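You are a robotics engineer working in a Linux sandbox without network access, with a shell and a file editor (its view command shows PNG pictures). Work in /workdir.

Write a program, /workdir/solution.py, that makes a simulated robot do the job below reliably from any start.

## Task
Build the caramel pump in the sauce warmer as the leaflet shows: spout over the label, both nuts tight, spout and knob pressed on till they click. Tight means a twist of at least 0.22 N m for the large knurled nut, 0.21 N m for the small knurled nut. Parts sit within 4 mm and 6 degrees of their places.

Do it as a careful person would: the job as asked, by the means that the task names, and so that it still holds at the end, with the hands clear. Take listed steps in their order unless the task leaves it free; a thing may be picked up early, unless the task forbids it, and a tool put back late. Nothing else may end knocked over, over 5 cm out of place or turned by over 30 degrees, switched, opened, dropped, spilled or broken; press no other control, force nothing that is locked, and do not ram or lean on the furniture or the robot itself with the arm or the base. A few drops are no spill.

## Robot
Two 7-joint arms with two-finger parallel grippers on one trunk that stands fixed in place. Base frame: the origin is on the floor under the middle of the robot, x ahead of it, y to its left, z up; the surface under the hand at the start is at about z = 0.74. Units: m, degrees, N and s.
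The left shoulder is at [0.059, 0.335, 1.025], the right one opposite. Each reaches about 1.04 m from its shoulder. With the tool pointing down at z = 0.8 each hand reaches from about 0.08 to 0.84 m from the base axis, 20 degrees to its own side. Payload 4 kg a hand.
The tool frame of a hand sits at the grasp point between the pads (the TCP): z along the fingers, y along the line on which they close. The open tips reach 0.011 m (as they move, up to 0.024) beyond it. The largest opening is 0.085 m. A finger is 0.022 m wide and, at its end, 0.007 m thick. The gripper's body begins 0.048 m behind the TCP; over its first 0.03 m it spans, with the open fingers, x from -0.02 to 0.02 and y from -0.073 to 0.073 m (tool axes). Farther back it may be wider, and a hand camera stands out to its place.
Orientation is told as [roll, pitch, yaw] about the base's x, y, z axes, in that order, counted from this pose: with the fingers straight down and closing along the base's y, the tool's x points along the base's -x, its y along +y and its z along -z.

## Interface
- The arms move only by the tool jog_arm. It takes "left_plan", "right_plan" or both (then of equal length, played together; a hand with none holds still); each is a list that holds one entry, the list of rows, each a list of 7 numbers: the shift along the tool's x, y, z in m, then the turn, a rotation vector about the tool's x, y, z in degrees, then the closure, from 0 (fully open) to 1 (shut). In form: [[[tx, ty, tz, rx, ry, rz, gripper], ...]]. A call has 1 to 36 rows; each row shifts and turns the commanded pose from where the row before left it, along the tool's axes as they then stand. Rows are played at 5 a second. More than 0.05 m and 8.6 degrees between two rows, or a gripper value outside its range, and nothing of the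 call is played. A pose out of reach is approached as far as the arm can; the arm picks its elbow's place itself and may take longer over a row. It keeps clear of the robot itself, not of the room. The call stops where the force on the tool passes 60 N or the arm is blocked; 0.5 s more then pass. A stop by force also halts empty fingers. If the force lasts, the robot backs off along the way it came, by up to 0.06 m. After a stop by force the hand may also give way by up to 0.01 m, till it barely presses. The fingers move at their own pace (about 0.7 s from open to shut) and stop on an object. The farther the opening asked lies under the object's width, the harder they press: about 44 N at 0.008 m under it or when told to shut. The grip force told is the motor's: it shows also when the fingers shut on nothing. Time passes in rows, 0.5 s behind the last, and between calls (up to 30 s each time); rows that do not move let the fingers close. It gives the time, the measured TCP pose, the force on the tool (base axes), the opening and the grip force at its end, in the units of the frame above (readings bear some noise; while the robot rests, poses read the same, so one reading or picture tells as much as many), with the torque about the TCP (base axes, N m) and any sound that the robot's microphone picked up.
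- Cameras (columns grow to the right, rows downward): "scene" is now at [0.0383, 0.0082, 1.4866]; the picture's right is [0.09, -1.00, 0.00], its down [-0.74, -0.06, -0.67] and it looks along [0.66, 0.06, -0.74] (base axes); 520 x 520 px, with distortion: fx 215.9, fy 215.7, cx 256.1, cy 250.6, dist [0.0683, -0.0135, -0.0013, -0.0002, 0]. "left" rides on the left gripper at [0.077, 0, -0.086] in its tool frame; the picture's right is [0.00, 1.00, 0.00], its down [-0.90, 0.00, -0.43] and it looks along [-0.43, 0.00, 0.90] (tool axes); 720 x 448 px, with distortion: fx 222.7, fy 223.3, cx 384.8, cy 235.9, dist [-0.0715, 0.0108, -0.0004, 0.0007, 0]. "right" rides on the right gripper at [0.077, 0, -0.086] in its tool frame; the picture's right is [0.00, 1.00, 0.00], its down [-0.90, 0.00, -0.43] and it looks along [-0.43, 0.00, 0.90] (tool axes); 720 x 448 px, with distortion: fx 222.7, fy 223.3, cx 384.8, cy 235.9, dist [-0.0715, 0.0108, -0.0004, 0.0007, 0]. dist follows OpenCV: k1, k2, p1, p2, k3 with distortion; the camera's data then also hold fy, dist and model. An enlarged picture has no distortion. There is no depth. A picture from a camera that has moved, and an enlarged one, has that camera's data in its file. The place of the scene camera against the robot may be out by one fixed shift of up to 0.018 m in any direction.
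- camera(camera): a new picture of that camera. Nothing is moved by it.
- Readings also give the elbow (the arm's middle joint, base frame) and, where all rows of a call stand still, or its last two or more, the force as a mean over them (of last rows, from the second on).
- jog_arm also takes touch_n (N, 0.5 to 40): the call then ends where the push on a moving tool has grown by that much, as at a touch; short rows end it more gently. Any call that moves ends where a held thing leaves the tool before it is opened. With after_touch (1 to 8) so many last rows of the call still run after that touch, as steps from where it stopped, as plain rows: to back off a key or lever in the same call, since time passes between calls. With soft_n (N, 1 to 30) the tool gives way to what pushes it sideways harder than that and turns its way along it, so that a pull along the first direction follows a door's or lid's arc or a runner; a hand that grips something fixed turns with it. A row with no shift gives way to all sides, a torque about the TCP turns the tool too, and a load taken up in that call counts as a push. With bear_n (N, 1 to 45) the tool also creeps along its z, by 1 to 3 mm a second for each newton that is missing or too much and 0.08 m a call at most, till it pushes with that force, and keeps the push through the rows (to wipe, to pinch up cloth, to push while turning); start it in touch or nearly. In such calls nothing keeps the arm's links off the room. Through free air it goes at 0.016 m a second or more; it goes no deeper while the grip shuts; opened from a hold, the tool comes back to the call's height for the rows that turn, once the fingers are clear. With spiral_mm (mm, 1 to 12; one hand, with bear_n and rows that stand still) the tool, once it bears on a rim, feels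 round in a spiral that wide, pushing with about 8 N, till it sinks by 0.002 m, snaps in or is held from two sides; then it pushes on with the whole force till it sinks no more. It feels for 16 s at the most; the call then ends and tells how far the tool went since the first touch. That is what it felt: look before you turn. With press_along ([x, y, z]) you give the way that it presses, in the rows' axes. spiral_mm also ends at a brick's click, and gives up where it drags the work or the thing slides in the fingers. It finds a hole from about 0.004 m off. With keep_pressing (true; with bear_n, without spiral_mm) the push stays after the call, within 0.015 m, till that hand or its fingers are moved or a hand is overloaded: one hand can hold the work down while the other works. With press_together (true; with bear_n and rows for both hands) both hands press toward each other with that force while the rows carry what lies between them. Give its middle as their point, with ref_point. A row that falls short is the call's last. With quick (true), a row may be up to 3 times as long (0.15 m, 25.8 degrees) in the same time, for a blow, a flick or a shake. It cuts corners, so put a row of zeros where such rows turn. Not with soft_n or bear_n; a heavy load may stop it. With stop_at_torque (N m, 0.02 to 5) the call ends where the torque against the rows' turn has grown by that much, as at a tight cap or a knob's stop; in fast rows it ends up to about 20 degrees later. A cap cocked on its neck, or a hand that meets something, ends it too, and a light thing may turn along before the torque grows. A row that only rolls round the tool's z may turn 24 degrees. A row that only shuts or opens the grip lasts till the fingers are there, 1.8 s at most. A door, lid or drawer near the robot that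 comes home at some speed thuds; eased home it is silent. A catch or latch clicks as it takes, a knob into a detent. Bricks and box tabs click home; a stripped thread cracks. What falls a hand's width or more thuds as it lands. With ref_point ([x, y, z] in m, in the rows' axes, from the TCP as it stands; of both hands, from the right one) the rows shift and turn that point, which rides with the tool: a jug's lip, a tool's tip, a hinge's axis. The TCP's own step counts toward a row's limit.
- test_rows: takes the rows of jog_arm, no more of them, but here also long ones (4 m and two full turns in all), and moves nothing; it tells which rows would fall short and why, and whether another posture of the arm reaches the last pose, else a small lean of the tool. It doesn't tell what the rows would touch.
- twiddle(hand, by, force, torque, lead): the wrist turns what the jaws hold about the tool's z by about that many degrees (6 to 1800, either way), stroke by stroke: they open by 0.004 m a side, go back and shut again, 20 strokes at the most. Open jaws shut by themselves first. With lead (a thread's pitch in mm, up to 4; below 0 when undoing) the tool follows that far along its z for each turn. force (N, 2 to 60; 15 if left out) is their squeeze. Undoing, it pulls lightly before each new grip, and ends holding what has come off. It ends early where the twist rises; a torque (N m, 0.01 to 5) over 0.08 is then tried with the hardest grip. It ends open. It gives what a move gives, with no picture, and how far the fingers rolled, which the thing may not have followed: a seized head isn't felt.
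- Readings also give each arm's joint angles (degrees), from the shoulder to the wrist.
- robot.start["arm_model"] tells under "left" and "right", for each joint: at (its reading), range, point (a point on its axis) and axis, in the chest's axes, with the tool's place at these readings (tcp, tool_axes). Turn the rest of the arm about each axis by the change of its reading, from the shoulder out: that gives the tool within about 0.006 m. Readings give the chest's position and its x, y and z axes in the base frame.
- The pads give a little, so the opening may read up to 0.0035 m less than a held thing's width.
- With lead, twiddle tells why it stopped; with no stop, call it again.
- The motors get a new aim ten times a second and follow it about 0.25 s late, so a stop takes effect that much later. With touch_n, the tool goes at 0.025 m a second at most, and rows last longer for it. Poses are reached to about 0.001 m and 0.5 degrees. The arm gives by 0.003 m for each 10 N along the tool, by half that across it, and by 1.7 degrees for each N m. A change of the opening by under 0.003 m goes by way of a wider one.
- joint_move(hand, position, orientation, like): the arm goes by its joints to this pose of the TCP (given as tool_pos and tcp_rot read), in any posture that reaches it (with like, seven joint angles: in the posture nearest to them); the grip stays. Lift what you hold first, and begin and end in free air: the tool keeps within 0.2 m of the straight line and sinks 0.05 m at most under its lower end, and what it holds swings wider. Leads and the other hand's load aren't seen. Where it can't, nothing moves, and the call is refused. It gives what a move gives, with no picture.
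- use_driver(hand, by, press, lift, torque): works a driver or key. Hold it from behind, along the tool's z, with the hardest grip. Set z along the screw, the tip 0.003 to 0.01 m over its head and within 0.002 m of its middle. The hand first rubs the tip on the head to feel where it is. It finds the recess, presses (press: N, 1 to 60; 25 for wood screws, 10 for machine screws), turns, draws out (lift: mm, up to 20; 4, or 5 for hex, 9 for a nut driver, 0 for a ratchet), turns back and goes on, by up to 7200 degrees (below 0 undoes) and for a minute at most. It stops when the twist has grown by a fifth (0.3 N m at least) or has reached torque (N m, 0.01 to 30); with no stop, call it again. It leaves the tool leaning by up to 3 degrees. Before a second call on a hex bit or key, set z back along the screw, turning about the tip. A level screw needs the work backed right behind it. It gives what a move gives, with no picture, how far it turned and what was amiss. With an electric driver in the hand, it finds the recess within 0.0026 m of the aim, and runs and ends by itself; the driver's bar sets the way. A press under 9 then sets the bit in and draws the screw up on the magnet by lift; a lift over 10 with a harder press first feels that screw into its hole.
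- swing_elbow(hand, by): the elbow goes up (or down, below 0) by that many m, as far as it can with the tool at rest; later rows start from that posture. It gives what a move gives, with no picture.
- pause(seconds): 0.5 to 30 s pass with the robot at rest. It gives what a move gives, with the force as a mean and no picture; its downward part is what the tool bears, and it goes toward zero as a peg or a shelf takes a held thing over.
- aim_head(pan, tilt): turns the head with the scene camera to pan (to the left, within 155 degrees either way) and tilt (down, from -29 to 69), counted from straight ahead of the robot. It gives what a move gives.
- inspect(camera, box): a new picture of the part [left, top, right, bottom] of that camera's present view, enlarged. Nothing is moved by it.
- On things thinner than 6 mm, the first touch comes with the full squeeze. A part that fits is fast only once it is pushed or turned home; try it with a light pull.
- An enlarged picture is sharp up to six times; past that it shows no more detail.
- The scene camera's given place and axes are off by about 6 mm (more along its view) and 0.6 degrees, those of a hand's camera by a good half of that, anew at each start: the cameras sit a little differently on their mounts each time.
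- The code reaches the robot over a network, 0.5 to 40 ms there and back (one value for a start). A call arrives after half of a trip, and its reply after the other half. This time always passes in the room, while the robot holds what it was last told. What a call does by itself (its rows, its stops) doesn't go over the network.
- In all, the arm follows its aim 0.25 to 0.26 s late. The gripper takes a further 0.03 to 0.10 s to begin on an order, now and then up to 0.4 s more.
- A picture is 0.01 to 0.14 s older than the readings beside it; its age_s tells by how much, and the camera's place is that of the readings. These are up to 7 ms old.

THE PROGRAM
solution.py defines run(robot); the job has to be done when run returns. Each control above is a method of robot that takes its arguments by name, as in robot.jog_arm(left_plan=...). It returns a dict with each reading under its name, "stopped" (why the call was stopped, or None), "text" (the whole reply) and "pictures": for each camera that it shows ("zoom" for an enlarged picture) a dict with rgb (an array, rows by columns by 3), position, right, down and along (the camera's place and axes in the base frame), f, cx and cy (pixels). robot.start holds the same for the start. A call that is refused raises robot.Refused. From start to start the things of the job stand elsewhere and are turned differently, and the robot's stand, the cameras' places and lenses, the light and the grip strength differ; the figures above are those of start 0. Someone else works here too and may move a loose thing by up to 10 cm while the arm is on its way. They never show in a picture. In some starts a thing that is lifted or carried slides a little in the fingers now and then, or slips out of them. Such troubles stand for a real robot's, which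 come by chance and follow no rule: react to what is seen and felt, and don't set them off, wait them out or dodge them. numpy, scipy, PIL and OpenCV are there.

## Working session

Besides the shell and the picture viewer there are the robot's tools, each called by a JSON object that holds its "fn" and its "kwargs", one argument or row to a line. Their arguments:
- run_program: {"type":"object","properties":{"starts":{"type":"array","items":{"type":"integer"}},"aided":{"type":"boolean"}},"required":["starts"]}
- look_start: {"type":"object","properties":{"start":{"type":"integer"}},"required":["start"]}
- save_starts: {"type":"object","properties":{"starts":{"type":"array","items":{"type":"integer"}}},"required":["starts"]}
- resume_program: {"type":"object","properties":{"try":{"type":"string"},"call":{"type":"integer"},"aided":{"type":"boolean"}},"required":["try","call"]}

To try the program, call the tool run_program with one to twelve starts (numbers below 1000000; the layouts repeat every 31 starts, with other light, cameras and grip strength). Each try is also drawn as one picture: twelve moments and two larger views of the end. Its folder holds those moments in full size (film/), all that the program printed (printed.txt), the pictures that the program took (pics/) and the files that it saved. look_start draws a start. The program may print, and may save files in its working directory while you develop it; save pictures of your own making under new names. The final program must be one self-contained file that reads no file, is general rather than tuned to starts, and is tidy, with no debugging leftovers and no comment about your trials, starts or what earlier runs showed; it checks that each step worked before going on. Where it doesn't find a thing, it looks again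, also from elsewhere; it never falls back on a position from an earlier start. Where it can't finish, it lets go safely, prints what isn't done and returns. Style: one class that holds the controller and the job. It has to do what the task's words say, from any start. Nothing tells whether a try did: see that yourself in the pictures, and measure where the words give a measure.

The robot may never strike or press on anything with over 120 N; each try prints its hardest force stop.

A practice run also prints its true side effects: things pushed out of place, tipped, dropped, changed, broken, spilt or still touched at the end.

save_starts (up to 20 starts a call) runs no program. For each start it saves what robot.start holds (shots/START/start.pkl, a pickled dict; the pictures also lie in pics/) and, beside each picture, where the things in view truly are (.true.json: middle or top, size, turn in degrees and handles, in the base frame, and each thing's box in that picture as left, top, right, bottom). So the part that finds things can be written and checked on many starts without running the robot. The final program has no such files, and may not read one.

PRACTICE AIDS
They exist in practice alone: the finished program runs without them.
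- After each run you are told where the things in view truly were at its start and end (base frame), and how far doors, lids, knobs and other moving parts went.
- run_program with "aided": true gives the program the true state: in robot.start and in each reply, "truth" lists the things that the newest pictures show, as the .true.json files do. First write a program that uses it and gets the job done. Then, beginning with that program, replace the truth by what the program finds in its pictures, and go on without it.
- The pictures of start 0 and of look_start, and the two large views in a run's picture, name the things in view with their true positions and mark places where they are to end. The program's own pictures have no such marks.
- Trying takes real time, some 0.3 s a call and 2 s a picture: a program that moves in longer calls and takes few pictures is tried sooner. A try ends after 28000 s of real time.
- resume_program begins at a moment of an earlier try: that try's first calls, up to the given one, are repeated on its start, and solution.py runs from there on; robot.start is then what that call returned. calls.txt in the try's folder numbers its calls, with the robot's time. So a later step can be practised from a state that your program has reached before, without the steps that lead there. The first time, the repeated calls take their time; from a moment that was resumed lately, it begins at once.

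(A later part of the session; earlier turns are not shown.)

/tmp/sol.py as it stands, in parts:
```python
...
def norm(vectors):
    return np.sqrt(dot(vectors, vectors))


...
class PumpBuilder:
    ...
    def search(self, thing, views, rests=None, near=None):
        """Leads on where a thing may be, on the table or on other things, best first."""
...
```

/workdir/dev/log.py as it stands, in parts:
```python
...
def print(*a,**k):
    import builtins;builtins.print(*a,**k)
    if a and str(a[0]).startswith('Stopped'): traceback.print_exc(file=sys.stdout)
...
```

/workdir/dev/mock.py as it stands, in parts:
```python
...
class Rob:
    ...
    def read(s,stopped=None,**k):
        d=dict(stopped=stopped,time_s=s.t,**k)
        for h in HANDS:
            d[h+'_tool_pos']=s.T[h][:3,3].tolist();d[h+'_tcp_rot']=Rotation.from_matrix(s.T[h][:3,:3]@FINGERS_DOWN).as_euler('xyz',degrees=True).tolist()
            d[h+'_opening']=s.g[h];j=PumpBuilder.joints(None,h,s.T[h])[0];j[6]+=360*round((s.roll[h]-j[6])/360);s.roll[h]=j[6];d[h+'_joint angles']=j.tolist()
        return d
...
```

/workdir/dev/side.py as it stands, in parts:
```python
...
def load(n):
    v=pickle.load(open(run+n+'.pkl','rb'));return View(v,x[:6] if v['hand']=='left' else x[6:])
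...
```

{"fn": "run_program", "kwargs": {
  "starts": [299,300,301,302,303,304,305,306,307,308,321,324]
}}

```text
start 299: the program ran to its end; ended at 1063 s after 513 calls; force stops 0; side effects: none; picture: runs/038_start299/film.png
truly, at the start (base frame, m): sauce well middle [0.568, 0.114, 0.787], turned -169.0 degrees; pump body middle [0.727, 0.135, 0.796], turned 166.0 degrees; large valve ball middle [0.479, 0.105, 0.749], turned 81.0 degrees; small valve ball middle [0.687, -0.241, 0.746], turned 160.0 degrees; pump spring middle [0.873, -0.321, 0.767], turned -151.0 degrees; pump plunger middle [0.579, -0.143, 0.749], turned -82.0 degrees; pump cover middle [0.652, 0.288, 0.745], turned -160.0 degrees; portion collar middle [0.84, -0.269, 0.746], turned -67.0 degrees; portion collar middle [0.562, -0.53, 0.746], turned -123.0 degrees; large knurled nut middle [0.501, -0.094, 0.749], turned 79.0 degrees; small knurled nut middle [0.645, -0.411, 0.749], turned 108.0 degrees; pump spout middle [0.81, -0.456, 0.749], turned -82.0 degrees; brown pump knob middle [0.738, -0.268, 0.752], turned -40.0 degrees; drying board middle [0.575, -0.325, 0.753], turned -90.0 degrees; leaflet middle [0.895, 0.207, 0.873], turned -88.0 degrees
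truly, at the end (base frame, m): sauce well middle [0.66, -0.06, 0.799], turned -91.0 degrees; pump body middle [0.659, -0.059, 0.812], turned -91.0 degrees; large valve ball middle [0.688, -0.06, 0.775], turned -58.0 degrees; small valve ball middle [0.623, -0.059, 0.772], turned 162.0 degrees; pump spring middle [0.687, -0.059, 0.813], turned -106.0 degrees; pump plunger middle [0.688, -0.06, 0.885], turned -123.0 degrees; pump cover middle [0.659, -0.06, 0.852], turned -91.0 degrees; portion collar middle [0.687, -0.059, 0.893], turned -23.0 degrees; portion collar middle [0.688, -0.059, 0.881], turned -69.0 degrees; large knurled nut middle [0.687, -0.06, 0.866], turned 107.0 degrees; small knurled nut middle [0.623, -0.058, 0.866], turned 139.0 degrees; pump spout middle [0.583, -0.058, 0.888], turned -90.0 degrees; brown pump knob middle [0.688, -0.06, 0.93], turned -24.0 degrees; red tape gun middle [0.467, 0.895, 0.769], turned -70.0 degrees; drying board middle [0.575, -0.325, 0.753], turned -90.0 degrees
The pump is built.

start 300: the program ran to its end; ended at 1069 s after 517 calls; force stops 0; side effects: none; picture: runs/038_start300/film.png
truly, at the start (base frame, m): sauce well middle [0.612, 0.19, 0.787], turned -101.0 degrees; pump body middle [0.455, 0.253, 0.796], turned -5.0 degrees; large valve ball middle [0.629, -0.056, 0.749], turned 117.0 degrees; small valve ball middle [0.684, -0.329, 0.746], turned -171.0 degrees; pump spring middle [0.695, -0.159, 0.767], turned 178.0 degrees; pump plunger middle [0.681, -0.08, 0.784], turned 161.0 degrees; pump cover middle [0.625, 0.389, 0.745], turned -20.0 degrees; portion collar middle [0.435, -0.196, 0.746], turned -106.0 degrees; portion collar middle [0.677, -0.442, 0.746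], turned 56.0 degrees; large knurled nut middle [0.444, -0.001, 0.749], turned 55.0 degrees; small knurled nut middle [0.622, -0.146, 0.749], turned -127.0 degrees; pump spout middle [0.59, -0.344, 0.749], turned 122.0 degrees; brown pump knob middle [0.74, -0.253, 0.752], turned -84.0 degrees; drying board middle [0.525, -0.225, 0.753], turned -90.0 degrees
truly, at the end (base frame, m): sauce well middle [0.61, 0.04, 0.799], turned -91.0 degrees; pump body middle [0.609, 0.04, 0.812], turned -91.0 degrees; small valve ball middle [0.573, 0.04, 0.772], turned -162.0 degrees; pump spring middle [0.637, 0.04, 0.813], turned -171.0 degrees; pump plunger middle [0.637, 0.039, 0.885], turned 171.0 degrees; pump cover middle [0.608, 0.04, 0.852], turned -91.0 degrees; portion collar middle [0.637, 0.039, 0.881], turned 162.0 degrees; portion collar middle [0.637, 0.039, 0.893], turned 87.0 degrees; large knurled nut middle [0.637, 0.039, 0.866], turned 51.0 degrees; small knurled nut middle [0.573, 0.041, 0.866], turned -127.0 degrees; pump spout middle [0.533, 0.041, 0.888], turned -90.0 degrees; brown pump knob middle [0.637, 0.039, 0.93], turned -49.0 degrees
The cover slipped out of the fingers.
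The spout slipped out of the fingers.
The spout slipped out of the fingers.
The pump is built.

start 301: the program ran to its end; ended at 1063 s after 497 calls; force stops 0; side effects: none; picture: runs/038_start301/film.png
truly, at the start (base frame, m): sauce well middle [0.651, -0.026, 0.787], turned 10.0 degrees; pump body middle [0.459, 0.063, 0.796], turned 67.0 degrees; large valve ball middle [0.792, -0.239, 0.749], turned -53.0 degrees; small valve ball middle [0.426, -0.202, 0.746], turned 15.0 degrees; pump spring middle [0.518, -0.371, 0.752], turned 106.0 degrees; pump plunger middle [0.462, -0.123, 0.784], turned -5.0 degrees; pump cover middle [0.603, 0.147, 0.745], turned -143.0 degrees; portion collar middle [0.765, -0.508, 0.746], turned 28.0 degrees; portion collar middle [0.597, -0.496, 0.746], turned 88.0 degrees; large knurled nut middle [0.761, -0.222, 0.749], turned 116.0 degrees; small knurled nut middle [0.554, -0.61, 0.749], turned -55.0 degrees; pump spout middle [0.754, -0.306, 0.749], turned -80.0 degrees; brown pump knob middle [0.656, -0.341, 0.752], turned 11.0 degrees; drying board middle [0.464, -0.446, 0.753], turned -83.0 degrees
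truly, at the end (base frame, m): sauce well middle [0.61, -0.16, 0.799], turned -91.0 degrees; pump body middle [0.609, -0.16, 0.812], turned -92.0 degrees; small valve ball middle [0.574, -0.16, 0.772], turned 34.0 degrees; pump spring middle [0.638, -0.161, 0.813], turned -120.0 degrees; pump plunger middle [0.637, -0.161, 0.885], turned -24.0 degrees; pump cover middle [0.61, -0.16, 0.852], turned -92.0 degrees; portion collar middle [0.637, -0.161, 0.893], turned 55.0 degrees; portion collar middle [0.638, -0.161, 0.881], turned 147.0 degrees; large knurled nut middle [0.637, -0.161, 0.866], turned 102.0 degrees; small knurled nut middle [0.573, -0.159, 0.866], turned -25.0 degrees; pump spout middle [0.534, -0.159, 0.888], turned -89.0 degrees; brown pump knob middle [0.637, -0.161, 0.93], turned 25.0 degrees; drying board middle [0.463, -0.446, 0.753], turned -83.0 degrees; red tape gun middle [0.418, 0.795, 0.769], turned -70.0 degrees; shipping label middle [0.605, 0.85, 0.815], turned -90.0 degrees
The spring slipped out of the fingers.
The first collar slipped out of the fingers.
The pump is built.

start 302: the program ran to its end; ended at 2362 s after 1159 calls; force stops 0; side effects: none; picture: runs/038_start302/film.png
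truly, at the start (base frame, m): sauce well middle [0.555, 0.156, 0.787], turned -107.0 degrees; pump body middle [0.69, 0.355, 0.796], turned -24.0 degrees; large valve ball middle [0.51, 0.03, 0.749], turned 131.0 degrees; pump spring middle [0.677, -0.526, 0.767], turned 153.0 degrees; pump plunger middle [0.688, -0.273, 0.784], turned -173.0 degrees; pump cover middle [0.545, 0.371, 0.745], turned -156.0 degrees; portion collar middle [0.494, -0.054, 0.746], turned -90.0 degrees; portion collar middle [0.721, -0.118, 0.746], turned 41.0 degrees; large knurled nut middle [0.674, 0.139, 0.749], turned 136.0 degrees; small knurled nut middle [0.657, -0.348, 0.749], turned 106.0 degrees; pump spout middle [0.816, -0.446, 0.749], turned 117.0 degrees; brown pump knob middle [0.823, -0.167, 0.752], turned -159.0 degrees; drying board middle [0.575, -0.275, 0.753], turned -90.0 degrees
truly, at the end (base frame, m): sauce well middle [0.661, -0.009, 0.799], turned -90.0 degrees; pump body middle [0.662, -0.008, 0.812], turned -90.0 degrees; large valve ball middle [0.689, -0.008, 0.775], turned 114.0 degrees; pump spring middle [0.689, -0.007, 0.813], turned -162.0 degrees; pump plunger middle [0.665, -0.021, 0.81], turned -170.0 degrees; pump cover middle [0.662, -0.009, 0.859], turned -90.0 degrees; portion collar middle [0.494, -0.054, 0.746], turned -90.0 degrees; portion collar middle [0.721, -0.118, 0.746], turned 41.0 degrees; large knurled nut middle [0.592, -0.278, 0.769], turned -95.0 degrees; small knurled nut middle [0.626, -0.008, 0.87], turned 47.0 degrees; pump spout middle [0.527, 0.102, 0.749], turned -167.0 degrees; brown pump knob middle [0.823, -0.167, 0.752], turned -159.0 degrees
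The body slipped out of the fingers.
The large nut did not go in.
The large nut did not go in.
The large nut did not go in.
The large nut did not go in.
The large nut did not go in.
The large nut did not go in.
The large nut did not go in.
The large nut did not go in.
The large nut did not go in.
The large nut did not go in.
The large nut did not go in.
The large nut did not go in.
The spout slipped out of the fingers.
The spout did not go in.
The spout did not go in.
The spout did not go in.
The spout did not go in.
The spout did not go in.
The spout slipped out of the fingers.
The spout did not go in.
The spout did not go in.
The spout did not go in.
The spout did not go in.
The spout did not go in.
The spout did not go in.
The spout did not go in.
The spout did not go in.
The spout did not go in.
The spout did not go in.
The spout did not go in.
The spout slipped out of the fingers.
The spout did not go in.
The spout did not go in.
The spout did not go in.
The spout did not go in.
The spout did not go in.
The spout did not go in.
The spout did not go in.
The spout did not go in.
The spout did not go in.
The spout did not go in.
The spout did not go in.
The spout did not go in.
The spout did not go in.
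The spout did not go in.
The spout did not go in.
The spout did not go in.
The spout did not go in.
The spout did not go in.
The spout did not go in.
The spout did not go in.
The spout did not go in.
The spout did not go in.
The spout did not go in.
The spout did not go in.
The spout did not go in.
The spout did not go in.
The spout did not go in.
The spout did not go in.
The spout did not go in.
The spout did not go in.
The spout did not go in.
The spout did not go in.
The spout did not go in.
The spout did not go in.
The spout did not go in.
The spout slipped out of the fingers.
Stopped: the spout would not go into its place. Not done: spout, first collar, second collar, knob.

start 303: the program ran to its end; ended at 994 s after 457 calls; force stops 0; side effects: none; picture: runs/038_start303/film.png
truly, at the start (base frame, m): sauce well middle [0.654, 0.207, 0.787], turned -13.0 degrees; pump body middle [0.651, 0.376, 0.796], turned -146.0 degrees; large valve ball middle [0.444, 0.155, 0.749], turned 132.0 degrees; small valve ball middle [0.627, -0.237, 0.746], turned 0.0 degrees; pump spring middle [0.702, -0.286, 0.767], turned 61.0 degrees; pump plunger middle [0.435, -0.181, 0.784], turned -19.0 degrees; pump cover middle [0.5, 0.325, 0.745], turned -146.0 degrees; portion collar middle [0.674, -0.04, 0.746], turned -153.0 degrees; portion collar middle [0.638, -0.323, 0.746], turned 38.0 degrees; large knurled nut middle [0.634, -0.145, 0.749], turned 31.0 degrees; small knurled nut middle [0.455, 0.089, 0.749], turned 74.0 degrees; pump spout middle [0.81, -0.205, 0.749], turned 48.0 degrees; brown pump knob middle [0.655, -0.417, 0.752], turned 36.0 degrees; drying board middle [0.525, -0.225, 0.753], turned -90.0 degrees
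truly, at the end (base frame, m): sauce well middle [0.61, 0.04, 0.799], turned -89.0 degrees; pump body middle [0.61, 0.04, 0.812], turned -88.0 degrees; large valve ball middle [0.638, 0.041, 0.775], turned -59.0 degrees; small valve ball middle [0.574, 0.038, 0.772], turned 16.0 degrees; pump spring middle [0.638, 0.041, 0.813], turned 92.0 degrees; pump plunger middle [0.638, 0.04, 0.885], turned -64.0 degrees; pump cover middle [0.61, 0.039, 0.852], turned -88.0 degrees; portion collar middle [0.638, 0.04, 0.893], turned -163.0 degrees; portion collar middle [0.638, 0.04, 0.881], turned 38.0 degrees; large knurled nut middle [0.638, 0.041, 0.866], turned 38.0 degrees; small knurled nut middle [0.574, 0.039, 0.866], turned 16.0 degrees; pump spout middle [0.534, 0.039, 0.888], turned -90.0 degrees; brown pump knob middle [0.638, 0.041, 0.93], turned 82.0 degrees
The pump is built.

start 304: the program ran to its end; ended at 1007 s after 465 calls; force stops 0; side effects: none; picture: runs/038_start304/film.png
truly, at the start (base frame, m): sauce well middle [0.52, 0.036, 0.787], turned 97.0 degrees; pump body middle [0.437, 0.195, 0.796], turned 8.0 degrees; large valve ball middle [0.7, 0.026, 0.749], turned -39.0 degrees; small valve ball middle [0.79, -0.375, 0.746], turned -81.0 degrees; pump spring middle [0.751, -0.071, 0.767], turned -78.0 degrees; pump plunger middle [0.623, -0.276, 0.784], turned -43.0 degrees; pump cover middle [0.671, 0.132, 0.745], turned 15.0 degrees; portion collar middle [0.616, -0.21, 0.746], turned -132.0 degrees; portion collar middle [0.694, -0.29, 0.746], turned -132.0 degrees; large knurled nut middle [0.432, -0.337, 0.749], turned 161.0 degrees; small knurled nut middle [0.771, -0.276, 0.749], turned -109.0 degrees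; pump spout middle [0.479, -0.58, 0.749], turned -134.0 degrees; brown pump knob middle [0.824, -0.456, 0.752], turned -63.0 degrees; drying board middle [0.525, -0.375, 0.753], turned -90.0 degrees
truly, at the end (base frame, m): sauce well middle [0.61, -0.11, 0.799], turned 90.0 degrees; pump body middle [0.61, -0.11, 0.812], turned -89.0 degrees; large valve ball middle [0.638, -0.11, 0.775], turned -71.0 degrees; small valve ball middle [0.574, -0.112, 0.772], turned -59.0 degrees; pump spring middle [0.638, -0.11, 0.813], turned -90.0 degrees; pump plunger middle [0.638, -0.11, 0.885], turned -25.0 degrees; pump cover middle [0.61, -0.11, 0.852], turned -89.0 degrees; portion collar middle [0.639, -0.109, 0.881], turned -13.0 degrees; portion collar middle [0.638, -0.11, 0.893], turned -125.0 degrees; large knurled nut middle [0.638, -0.11, 0.866], turned 157.0 degrees; small knurled nut middle [0.574, -0.111, 0.866], turned -92.0 degrees; pump spout middle [0.534, -0.111, 0.888], turned -90.0 degrees; brown pump knob middle [0.638, -0.11, 0.93], turned -30.0 degrees; red tape gun middle [0.418, 0.844, 0.769], turned -70.0 degrees; drying board middle [0.525, -0.375, 0.753], turned -90.0 degrees
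The cover slipped out of the fingers.
The pump is built.

start 305: the program ran to its end; ended at 990 s after 439 calls; force stops 0; side effects: none; picture: runs/038_start305/film.png
truly, at the start (base frame, m): sauce well middle [0.672, 0.206, 0.787], turned -156.0 degrees; pump body middle [0.606, 0.333, 0.796], turned -73.0 degrees; large valve ball middle [0.437, -0.292, 0.749], turned 5.0 degrees; pump spring middle [0.637, -0.172, 0.767], turned -57.0 degrees; pump plunger middle [0.726, -0.032, 0.784], turned 6.0 degrees; pump cover middle [0.468, 0.179, 0.745], turned -3.0 degrees; portion collar middle [0.864, -0.272, 0.746], turned 171.0 degrees; portion collar middle [0.598, -0.483, 0.746], turned 115.0 degrees; large knurled nut middle [0.443, -0.07, 0.749], turned -136.0 degrees; small knurled nut middle [0.647, -0.042, 0.749], turned 162.0 degrees; pump spout middle [0.724, -0.357, 0.749], turned -86.0 degrees; brown pump knob middle [0.705, -0.231, 0.752], turned -169.0 degrees; drying board middle [0.525, -0.225, 0.753], turned -90.0 degrees; leaflet middle [0.86, 0.246, 0.873], turned -85.0 degrees
truly, at the end (base frame, m): sauce well middle [0.609, 0.039, 0.799], turned -90.0 degrees; pump body middle [0.608, 0.039, 0.812], turned -89.0 degrees; large valve ball middle [0.636, 0.039, 0.775], turned 48.0 degrees; pump spring middle [0.636, 0.039, 0.813], turned -47.0 degrees; pump plunger middle [0.636, 0.04, 0.885], turned 44.0 degrees; pump cover middle [0.609, 0.04, 0.852], turned -89.0 degrees; portion collar middle [0.636, 0.04, 0.893], turned -168.0 degrees; portion collar middle [0.635, 0.04, 0.881], turned 171.0 degrees; large knurled nut middle [0.636, 0.04, 0.866], turned 148.0 degrees; small knurled nut middle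 [0.572, 0.039, 0.866], turned -151.0 degrees; pump spout middle [0.533, 0.038, 0.888], turned -89.0 degrees; brown pump knob middle [0.636, 0.04, 0.93], turned -152.0 degrees
The pump is built.

start 306: the program ran to its end; ended at 980 s after 457 calls; force stops 0; side effects: none; picture: runs/038_start306/film.png
truly, at the start (base frame, m): sauce well middle [0.608, -0.01, 0.787], turned -51.0 degrees; pump body middle [0.413, 0.199, 0.796], turned -122.0 degrees; large valve ball middle [0.831, -0.333, 0.749], turned -94.0 degrees; small valve ball middle [0.496, -0.176, 0.746], turned -61.0 degrees; pump spring middle [0.451, -0.527, 0.767], turned 152.0 degrees; pump plunger middle [0.406, -0.251, 0.784], turned -10.0 degrees; pump cover middle [0.657, 0.174, 0.745], turned -95.0 degrees; portion collar middle [0.492, -0.105, 0.746], turned 5.0 degrees; portion collar middle [0.826, -0.593, 0.746], turned 122.0 degrees; large knurled nut middle [0.663, -0.437, 0.749], turned -75.0 degrees; small knurled nut middle [0.705, -0.367, 0.749], turned -156.0 degrees; pump spout middle [0.577, -0.641, 0.749], turned -71.0 degrees; brown pump knob middle [0.462, -0.282, 0.752], turned -111.0 degrees; drying board middle [0.575, -0.425, 0.753], turned -90.0 degrees
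truly, at the end (base frame, m): sauce well middle [0.66, -0.16, 0.799], turned -90.0 degrees; pump body middle [0.66, -0.16, 0.812], turned -89.0 degrees; small valve ball middle [0.624, -0.16, 0.772], turned -50.0 degrees; pump spring middle [0.688, -0.16, 0.813], turned -112.0 degrees; pump plunger middle [0.688, -0.16, 0.885], turned -10.0 degrees; pump cover middle [0.66, -0.16, 0.852], turned -89.0 degrees; portion collar middle [0.688, -0.16, 0.893], turned -116.0 degrees; portion collar middle [0.687, -0.16, 0.881], turned 154.0 degrees; large knurled nut middle [0.688, -0.159, 0.866], turned -57.0 degrees; small knurled nut middle [0.624, -0.16, 0.866], turned -155.0 degrees; pump spout middle [0.584, -0.161, 0.888], turned -89.0 degrees; brown pump knob middle [0.688, -0.16, 0.93], turned -109.0 degrees; red tape gun middle [0.468, 0.795, 0.769], turned -70.0 degrees; drying board middle [0.575, -0.425, 0.753], turned -90.0 degrees; shipping label middle [0.655, 0.85, 0.815], turned -90.0 degrees
The body slipped out of the fingers.
The pump is built.

start 307: the program ran to its end; ended at 994 s after 454 calls; force stops 0; side effects: none; picture: runs/038_start307/film.png
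truly, at the start (base frame, m): sauce well middle [0.624, 0.182, 0.787], turned -65.0 degrees; pump body middle [0.653, 0.37, 0.796], turned -55.0 degrees; large valve ball middle [0.766, -0.238, 0.749], turned -88.0 degrees; small valve ball middle [0.618, -0.295, 0.746], turned -118.0 degrees; pump spring middle [0.424, 0.022, 0.767], turned -158.0 degrees; pump plunger middle [0.725, -0.064, 0.784], turned 93.0 degrees; pump cover middle [0.385, 0.164, 0.745], turned 56.0 degrees; portion collar middle [0.813, -0.012, 0.746], turned -99.0 degrees; portion collar middle [0.752, -0.148, 0.746], turned -94.0 degrees; large knurled nut middle [0.655, -0.086, 0.749], turned 36.0 degrees; small knurled nut middle [0.337, -0.116, 0.749], turned 36.0 degrees; pump spout middle [0.702, -0.282, 0.749], turned 143.0 degrees; brown pump knob middle [0.489, -0.013, 0.752], turned 55.0 degrees; drying board middle [0.525, -0.225, 0.753], turned -90.0 degrees
truly, at the end (base frame, m): sauce well middle [0.611, 0.04, 0.799], turned -90.0 degrees; pump body middle [0.611, 0.039, 0.812], turned -90.0 degrees; large valve ball middle [0.639, 0.039, 0.775], turned -57.0 degrees; small valve ball middle [0.575, 0.038, 0.772], turned -93.0 degrees; pump spring middle [0.639, 0.039, 0.813], turned 140.0 degrees; pump plunger middle [0.639, 0.039, 0.885], turned 104.0 degrees; pump cover middle [0.61, 0.039, 0.852], turned -90.0 degrees; portion collar middle [0.64, 0.039, 0.893], turned -109.0 degrees; portion collar middle [0.639, 0.039, 0.881], turned -75.0 degrees; large knurled nut middle [0.639, 0.039, 0.866], turned 3.0 degrees; small knurled nut middle [0.575, 0.039, 0.866], turned -12.0 degrees; pump spout middle [0.535, 0.039, 0.888], turned -90.0 degrees; brown pump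 knob middle [0.639, 0.039, 0.93], turned 95.0 degrees
The pump is built.

start 308: the program ran to its end; ended at 957 s after 431 calls; force stops 0; side effects: none; picture: runs/038_start308/film.png
truly, at the start (base frame, m): sauce well middle [0.493, 0.141, 0.787], turned -101.0 degrees; pump body middle [0.586, 0.257, 0.796], turned 79.0 degrees; large valve ball middle [0.445, 0.049, 0.749], turned 96.0 degrees; small valve ball middle [0.708, -0.277, 0.746], turned -13.0 degrees; pump spring middle [0.449, -0.123, 0.767], turned 15.0 degrees; pump plunger middle [0.601, -0.214, 0.749], turned 27.0 degrees; pump cover middle [0.529, 0.411, 0.745], turned -115.0 degrees; portion collar middle [0.558, 0.053, 0.746], turned 156.0 degrees; portion collar middle [0.636, -0.216, 0.746], turned 10.0 degrees; large knurled nut middle [0.781, -0.169, 0.749], turned 2.0 degrees; small knurled nut middle [0.387, -0.436, 0.749], turned -9.0 degrees; pump spout middle [0.71, -0.367, 0.749], turned 6.0 degrees; brown pump knob middle [0.432, -0.295, 0.752], turned 18.0 degrees; drying board middle [0.525, -0.325, 0.753], turned -90.0 degrees
truly, at the end (base frame, m): sauce well middle [0.61, -0.06, 0.799], turned -91.0 degrees; pump body middle [0.611, -0.06, 0.812], turned -91.0 degrees; large valve ball middle [0.639, -0.061, 0.775], turned 32.0 degrees; small valve ball middle [0.575, -0.061, 0.772], turned 13.0 degrees; pump spring middle [0.639, -0.061, 0.813], turned 23.0 degrees; pump plunger middle [0.639, -0.061, 0.885], turned 114.0 degrees; pump cover middle [0.611, -0.061, 0.852], turned -91.0 degrees; portion collar middle [0.639, -0.061, 0.893], turned 124.0 degrees; portion collar middle [0.639, -0.061, 0.881], turned 20.0 degrees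; large knurled nut middle [0.639, -0.061, 0.866], turned 4.0 degrees; small knurled nut middle [0.575, -0.06, 0.866], turned 21.0 degrees; pump spout middle [0.535, -0.06, 0.888], turned -90.0 degrees; brown pump knob middle [0.639, -0.061, 0.93], turned 49.0 degrees; red tape gun middle [0.417, 0.895, 0.769], turned -70.0 degrees; drying board middle [0.525, -0.325, 0.753], turned -90.0 degrees
The large nut is no longer seen where it was.
The pump is built.

start 321: the program ran to its end; ended at 986 s after 452 calls; force stops 0; side effects: none; picture: runs/038_start321/film.png
truly, at the start (base frame, m): sauce well middle [0.6, 0.066, 0.787], turned 99.0 degrees; pump body middle [0.541, 0.188, 0.796], turned 13.0 degrees; large valve ball middle [0.799, -0.44, 0.749], turned 163.0 degrees; small valve ball middle [0.451, -0.033, 0.746], turned 123.0 degrees; pump spring middle [0.833, -0.233, 0.767], turned 127.0 degrees; pump plunger middle [0.667, -0.36, 0.784], turned -140.0 degrees; pump cover middle [0.515, 0.357, 0.745], turned -96.0 degrees; portion collar middle [0.578, -0.154, 0.746], turned -60.0 degrees; portion collar middle [0.487, -0.401, 0.746], turned -159.0 degrees; large knurled nut middle [0.431, -0.26, 0.749], turned 124.0 degrees; small knurled nut middle [0.679, -0.432, 0.749], turned 117.0 degrees; pump spout middle [0.848, -0.389, 0.749], turned -59.0 degrees; brown pump knob middle [0.732, -0.231, 0.752], turned 94.0 degrees; leaflet middle [0.851, 0.273, 0.873], turned -85.0 degrees
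truly, at the end (base frame, m): sauce well middle [0.661, -0.06, 0.799], turned 89.0 degrees; pump body middle [0.661, -0.061, 0.812], turned -91.0 degrees; large valve ball middle [0.689, -0.062, 0.775], turned 177.0 degrees; small valve ball middle [0.625, -0.061, 0.772], turned 119.0 degrees; pump spring middle [0.69, -0.061, 0.813], turned 157.0 degrees; pump plunger middle [0.69, -0.06, 0.885], turned -111.0 degrees; pump cover middle [0.661, -0.06, 0.852], turned -91.0 degrees; portion collar middle [0.689, -0.061, 0.881], turned -98.0 degrees; portion collar middle [0.689, -0.061, 0.893], turned -177.0 degrees; large knurled nut middle [0.689, -0.061, 0.866], turned 2.0 degrees; small knurled nut middle [0.625, -0.06, 0.866], turned 147.0 degrees; pump spout middle [0.586, -0.06, 0.888], turned -90.0 degrees; brown pump knob middle [0.69, -0.06, 0.93], turned 123.0 degrees; red tape gun middle [0.467, 0.895, 0.769], turned -70.0 degrees; drying board middle [0.575, -0.325, 0.753], turned -90.0 degrees
The first collar did not go in.
The pump is built.

start 324: the program ran to its end; ended at 1058 s after 521 calls; force stops 0; side effects: none; picture: runs/038_start324/film.png
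truly, at the start (base frame, m): sauce well middle [0.394, -0.076, 0.787], turned -118.0 degrees; pump body middle [0.665, 0.231, 0.796], turned 166.0 degrees; large valve ball middle [0.657, -0.069, 0.761], turned 60.0 degrees; small valve ball middle [0.589, -0.231, 0.746], turned -99.0 degrees; pump spring middle [0.816, -0.297, 0.767], turned -176.0 degrees; pump plunger middle [0.789, -0.218, 0.784], turned -174.0 degrees; pump cover middle [0.487, 0.367, 0.745], turned -50.0 degrees; portion collar middle [0.429, -0.228, 0.746], turned -82.0 degrees; portion collar middle [0.753, -0.408, 0.746], turned -132.0 degrees; large knurled nut middle [0.859, -0.095, 0.749], turned -150.0 degrees; small knurled nut middle [0.593, -0.529, 0.749], turned -34.0 degrees; pump spout middle [0.692, -0.204, 0.749], turned -148.0 degrees; brown pump knob middle [0.641, -0.372, 0.752], turned 34.0 degrees; drying board middle [0.525, -0.325, 0.753], turned -90.0 degrees
truly, at the end (base frame, m): sauce well middle [0.61, -0.06, 0.799], turned -89.0 degrees; pump body middle [0.609, -0.06, 0.812], turned -89.0 degrees; large valve ball middle [0.637, -0.06, 0.775], turned 45.0 degrees; small valve ball middle [0.573, -0.062, 0.772], turned -89.0 degrees; pump spring middle [0.637, -0.059, 0.813], turned -157.0 degrees; pump plunger middle [0.637, -0.059, 0.885], turned -143.0 degrees; pump cover middle [0.609, -0.06, 0.852], turned -88.0 degrees; portion collar middle [0.637, -0.059, 0.881], turned -59.0 degrees; portion collar middle [0.637, -0.059, 0.893], turned -66.0 degrees; large knurled nut middle [0.637, -0.06, 0.866], turned -147.0 degrees; small knurled nut middle [0.573, -0.061, 0.866], turned 3.0 degrees; pump spout middle [0.533, -0.061, 0.888], turned -90.0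 degrees; brown pump knob middle [0.637, -0.059, 0.93], turned 22.0 degrees; red tape gun middle [0.417, 0.895, 0.769], turned -70.0 degrees; drying board middle [0.525, -0.325, 0.753], turned -90.0 degrees
The large ball cannot be taken where it lies.
The large nut did not go in.
The large nut did not go in.
The knob slipped out of the fingers.
The pump is built.
```

```bash
cd /workdir; python - <<'E'
import json,glob,cv2,numpy as np
F=sorted(glob.glob('runs/038_start302/pics/*_zoom.json'),key=lambda f:int(f.split('/')[-1].split('_')[0]))
N=[int(f.split('/')[-1].split('_')[0]) for f in F];print(N)
ims=[]
for f,n in zip(F,N):
    if n<215: continue
    im=cv2.resize(cv2.imread(f[:-4]+'png'),(288,180),interpolation=cv2.INTER_AREA);cv2.putText(im,f'#{n}',(5,20),0,.6,(0,255,255),2);ims.append(im)
ims=ims[:42]
cv2.imwrite('v/b.png',np.vstack([np.hstack(ims[i:i+6]) for i in range(0,42,6)]))
E
grep twiddle runs/038_start302/calls.txt
```

```text
[8, 11, 13, 16, 18, 21, 25, 27, 30, 32, 35, 37, 40, 43, 45, 48, 53, 56, 58, 61, 65, 68, 70, 74, 77, 101, 104, 106, 108, 126, 128, 131, 154, 157, 160, 163, 183, 185, 188, 190, 210, 212, 215, 217, 235, 237, 240, 242, 267, 269, 274, 276, 301, 303, 308, 311, 330, 333, 348, 350, 361, 364, 367, 369, 457, 459, 542, 544, 591, 593, 653, 655, 657, 660, 671, 673, 675, 693, 696, 742, 744, 753, 755, 758, 790, 793, 842, 845, 886, 889, 902, 904, 907, 948, 951, 993, 996, 1039, 1042, 1077, 1080, 1118, 1121, 1168, 1171, 1217, 1220]
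299 552.7 s twiddle
301 569.5 s twiddle
313 610.3 s twiddle
551 1029.8 s twiddle
559 1101.9 s twiddle
567 1159.8 s twiddle
569 1164.5 s twiddle
587 1188.8 s twiddle
593 1205.0 s twiddle
```

View /workdir/v/b.png

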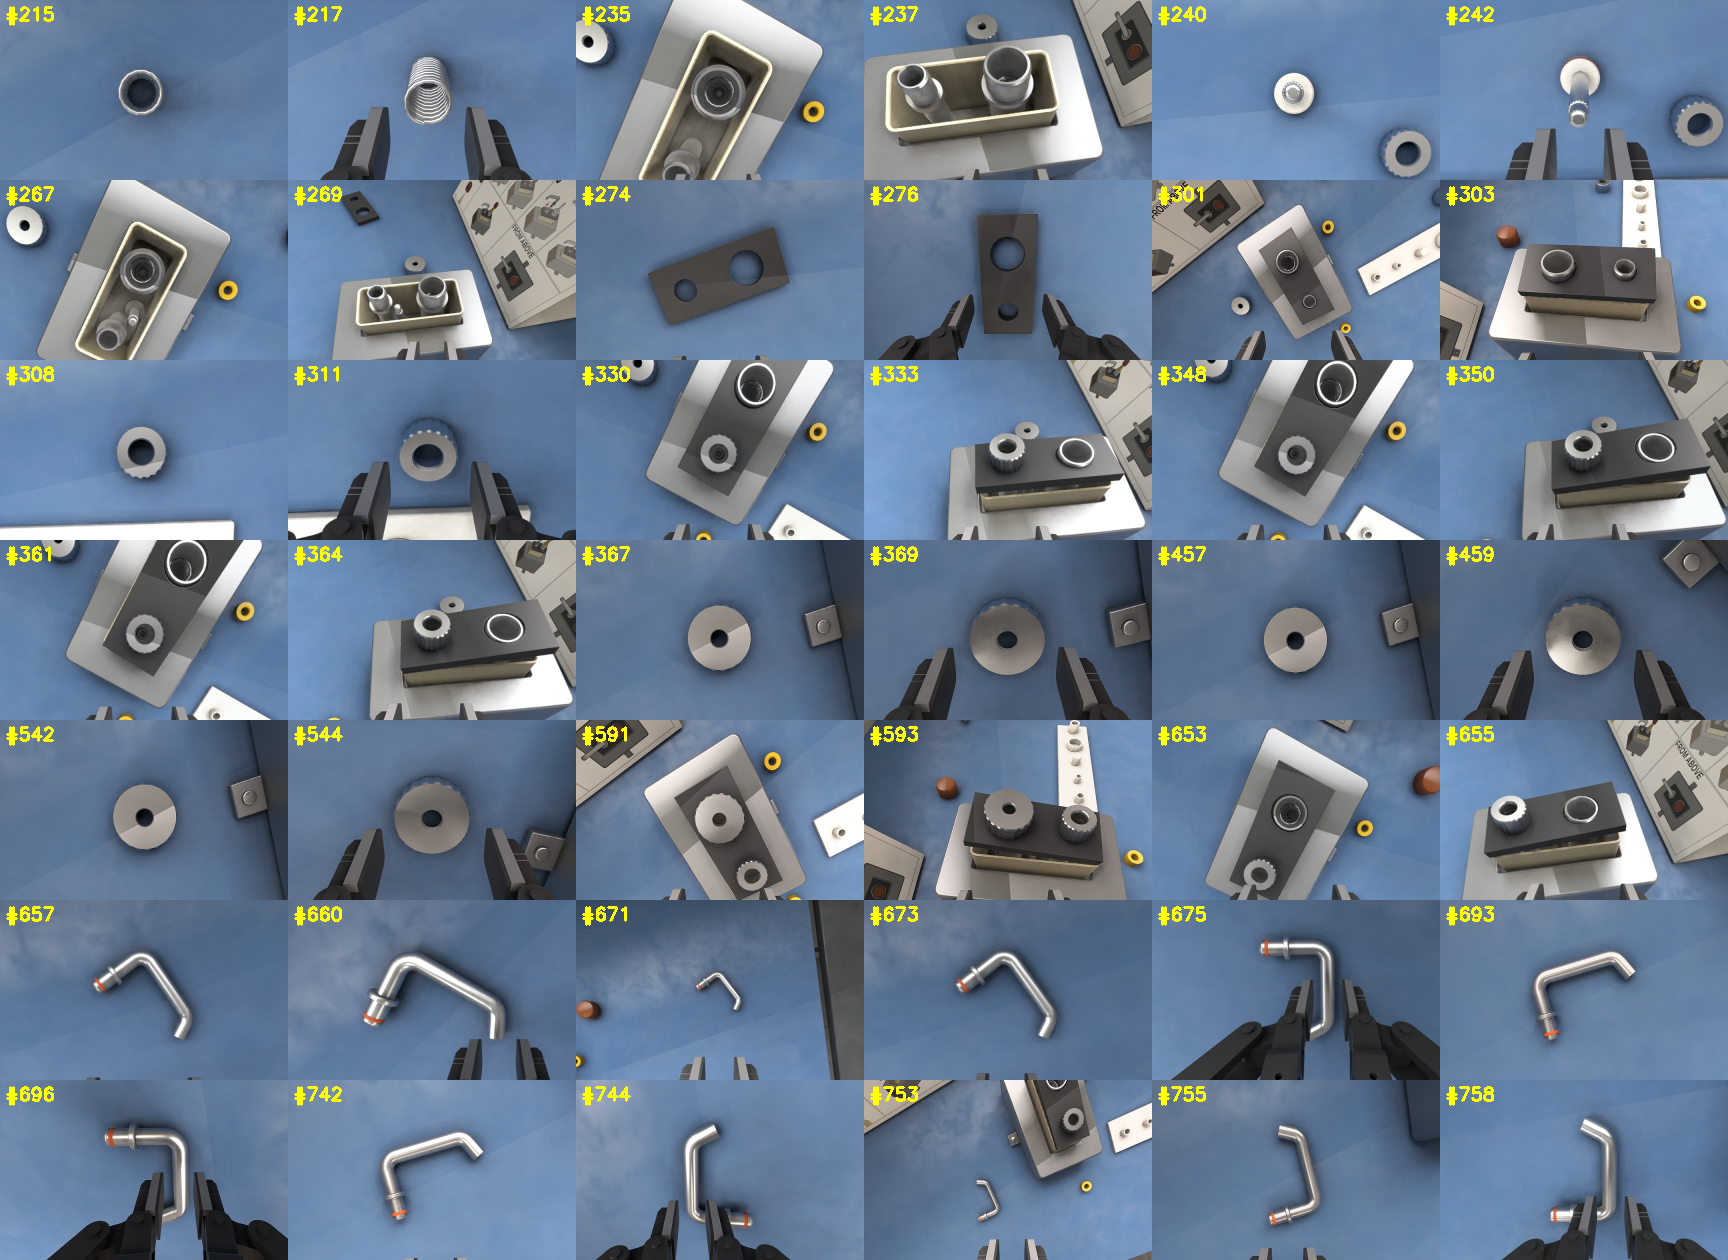

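```bash
cd /workdir; awk '/inspect/{n++} n>=48 && n<49' runs/038_start302/calls.txt | awk '{printf "%s:%.1f ", $1, $2-p; p=$2}'; echo; echo; for r in 303 304; do python - <<E
import glob,json
L=open('runs/038_start$r/calls.txt').read().splitlines()
F=sorted(glob.glob('runs/038_start$r/pics/*_zoom.json'))
I=[i for i,l in enumerate(L) if 'inspect' in l]
P={303:(.435,-.181),304:(.623,-.276)}[$r]
for k,f in enumerate(F):
    p=json.load(open(f))['position']
    if k>25 and abs(p[0]-P[0])<.01 and abs(p[1]-P[1])<.01:
        print(' '.join('%.1f'%(float(L[i].split()[1])-float(L[i-1].split()[1])) for i in range(I[k+1],I[k+2])));break
E
done; python - <<'E'
import glob,re,collections,numpy as np
T=collections.defaultdict(list)
for f in sorted(glob.glob('runs/0[23]*/log.txt')):
    if int(f[5:8])<27: continue
    for l in open(f):
        m=re.search(r'(review|REVIEW-FELL) (.+?) (True|False) (LODGED)? ?\[(.*?)\] err\[(.*?)\] tilt (\S+)/(\d+)',l)
        if m and m[2] not in ('spring','small ball','large ball'):
            r=np.array(m[5].split(),float);e=np.array(m[6].split(),float)
            if len(r)<4: continue
            if m[3]=='False' and abs(e[2]-15)<2: e[2]-=15
            T[m[2],'seated' if np.linalg.norm(e)<4 and int(m[8])%180<8 else 'absent' if np.linalg.norm(e)>35 else 'askew'].append(r[0])
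for k in sorted(T): print(k,len(T[k]),np.percentile(T[k],[0,5,50,95,100]).round())
E
```

```text
206:371.9 207:1.0 208:2.3 209:0.9 210:1.0 211:0.9 212:1.1 213:1.4 214:3.7 215:1.9 216:1.7 217:0.9 218:1.0 219:0.9 220:1.0 221:0.9 222:0.9 223:3.8 224:2.5 225:2.1 226:1.8 227:1.5 228:1.6 

0.0 1.0 0.9 2.3 1.0 0.9 0.9 0.9 1.3 4.6 1.1 0.9 0.9 0.9 1.0 0.9 0.9 0.9 3.5 1.4 1.5 1.5
0.0 1.0 1.0 2.3 0.9 0.9 1.3 3.1 1.2 0.9 3.5 1.3 1.5 1.8
('body', 'absent') 2 [ 4.  5. 12. 18. 19.]
('body', 'askew') 4 [19. 20. 24. 35. 37.]
('body', 'seated') 80 [72. 73. 78. 82. 84.]
('cover', 'absent') 1 [27. 27. 27. 27. 27.]
('cover', 'askew') 8 [29. 29. 35. 42. 43.]
('cover', 'seated') 72 [74. 81. 85. 87. 88.]
('first collar', 'seated') 53 [64. 77. 85. 89. 90.]
('knob', 'seated') 51 [59. 62. 77. 81. 85.]
('large nut', 'absent') 3 [30. 30. 32. 32. 32.]
('large nut', 'askew') 2 [25. 25. 25. 25. 25.]
('large nut', 'seated') 128 [74. 76. 81. 84. 85.]
('plunger', 'absent') 3 [10. 10. 11. 11. 11.]
('plunger', 'askew') 3 [11. 11. 13. 28. 30.]
('plunger', 'seated') 72 [37. 39. 44. 46. 47.]
('second collar', 'seated') 53 [69. 76. 84. 86. 86.]
('small nut', 'absent') 2 [38. 38. 38. 38. 38.]
('small nut', 'askew') 4 [29. 30. 36. 43. 44.]
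('small nut', 'seated') 138 [64. 74. 83. 86. 88.]
('spout', 'seated') 55 [57. 58. 62. 67. 70.]
('well', 'absent') 3 [24. 24. 29. 29. 29.]
('well', 'askew') 2 [37. 37. 39. 41. 41.]
('well', 'seated') 87 [83. 87. 94. 95. 95.]
```

```bash
cd /workdir; python - <<'E'
import glob,re,collections,numpy as np
low=collections.defaultdict(list);deep=[];nb=collections.defaultdict(collections.Counter)
ENT={'well':68,'body':90,'spring':83,'plunger':28,'cover':22,'small nut':5,'large nut':5,'spout':20,'first collar':54,'second collar':42,'knob':11,'small ball':104,'large ball':103}
for f in sorted(glob.glob('runs/0[23]*/log.txt')):
    if int(f[5:8])<27: continue
    try: bears=[int(l[1:l.find(',')]) for l in open(f[:-7]+'trace.txt') if "'bear_n'" in l]
    except: bears=[]
    seq=[];last=0
    for l in open(f):
        m=re.search(r'review (.+?) True +\[(.*?)\]',l)
        if m and len(m[2].split())>=4: low[m[1]].append((float(m[2].split()[0]),f[5:8]+f[14:-8]))
        m=re.search(r'^(\d+) \S+ pick ',l)
        if m: seq=[];last=int(m[1])
        m=re.search(r'^(\d+) \S+ lower (.+?) (True|False) h-seat (\S+)',l)
        if m:
            n=int(m[1]);k=sum(last<b<=n for b in bears);last=n;h=float(m[4])
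            if m[3]=='True':
                if m[2] in('plunger','body','well'): nb[m[2]][k,'slid' if abs(h)>2.5 else '']+=1
                if any(x<ENT[m[2]]-8 for x in seq): deep.append((f[5:-8],m[2],seq,h))
            else: seq.append(h)
for k,v in low.items(): print(k,len(v),sorted(v)[:4])
print(dict(nb));print(deep)
E
```

```text
well 97 [(83.0, '030169'), (86.0, '02781'), (86.0, '030154'), (87.0, '02775')]
body 90 [(70.0, '033253'), (72.0, '031214'), (72.0, '033254'), (72.0, '035271')]
plunger 82 [(37.0, '028116'), (37.0, '030176'), (38.0, '028114'), (39.0, '030157')]
cover 78 [(74.0, '02775'), (80.0, '02711'), (80.0, '0274'), (80.0, '033251')]
small nut 153 [(64.0, '02774'), (68.0, '033254'), (72.0, '035271'), (73.0, '035271')]
large nut 141 [(74.0, '02774'), (75.0, '031202'), (75.0, '033253'), (76.0, '02774')]
spout 64 [(57.0, '030157'), (58.0, '02781'), (58.0, '028113'), (58.0, '028117')]
first collar 60 [(64.0, '0277'), (69.0, '0274'), (76.0, '02775'), (77.0, '028107')]
second collar 62 [(69.0, '0277'), (75.0, '0274'), (75.0, '02775'), (77.0, '028107')]
knob 60 [(54.0, '033253'), (59.0, '028116'), (62.0, '031211'), (62.0, '032230')]
{'well': Counter({(2, ''): 48, (1, ''): 43, (3, 'slid'): 4, (3, ''): 2}), 'body': Counter({(2, ''): 86, (3, 'slid'): 4}), 'plunger': Counter({(1, ''): 78, (3, 'slid'): 3, (3, ''): 1})}
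[('028_start113', 'first collar', [42.1], 42.0)]
```

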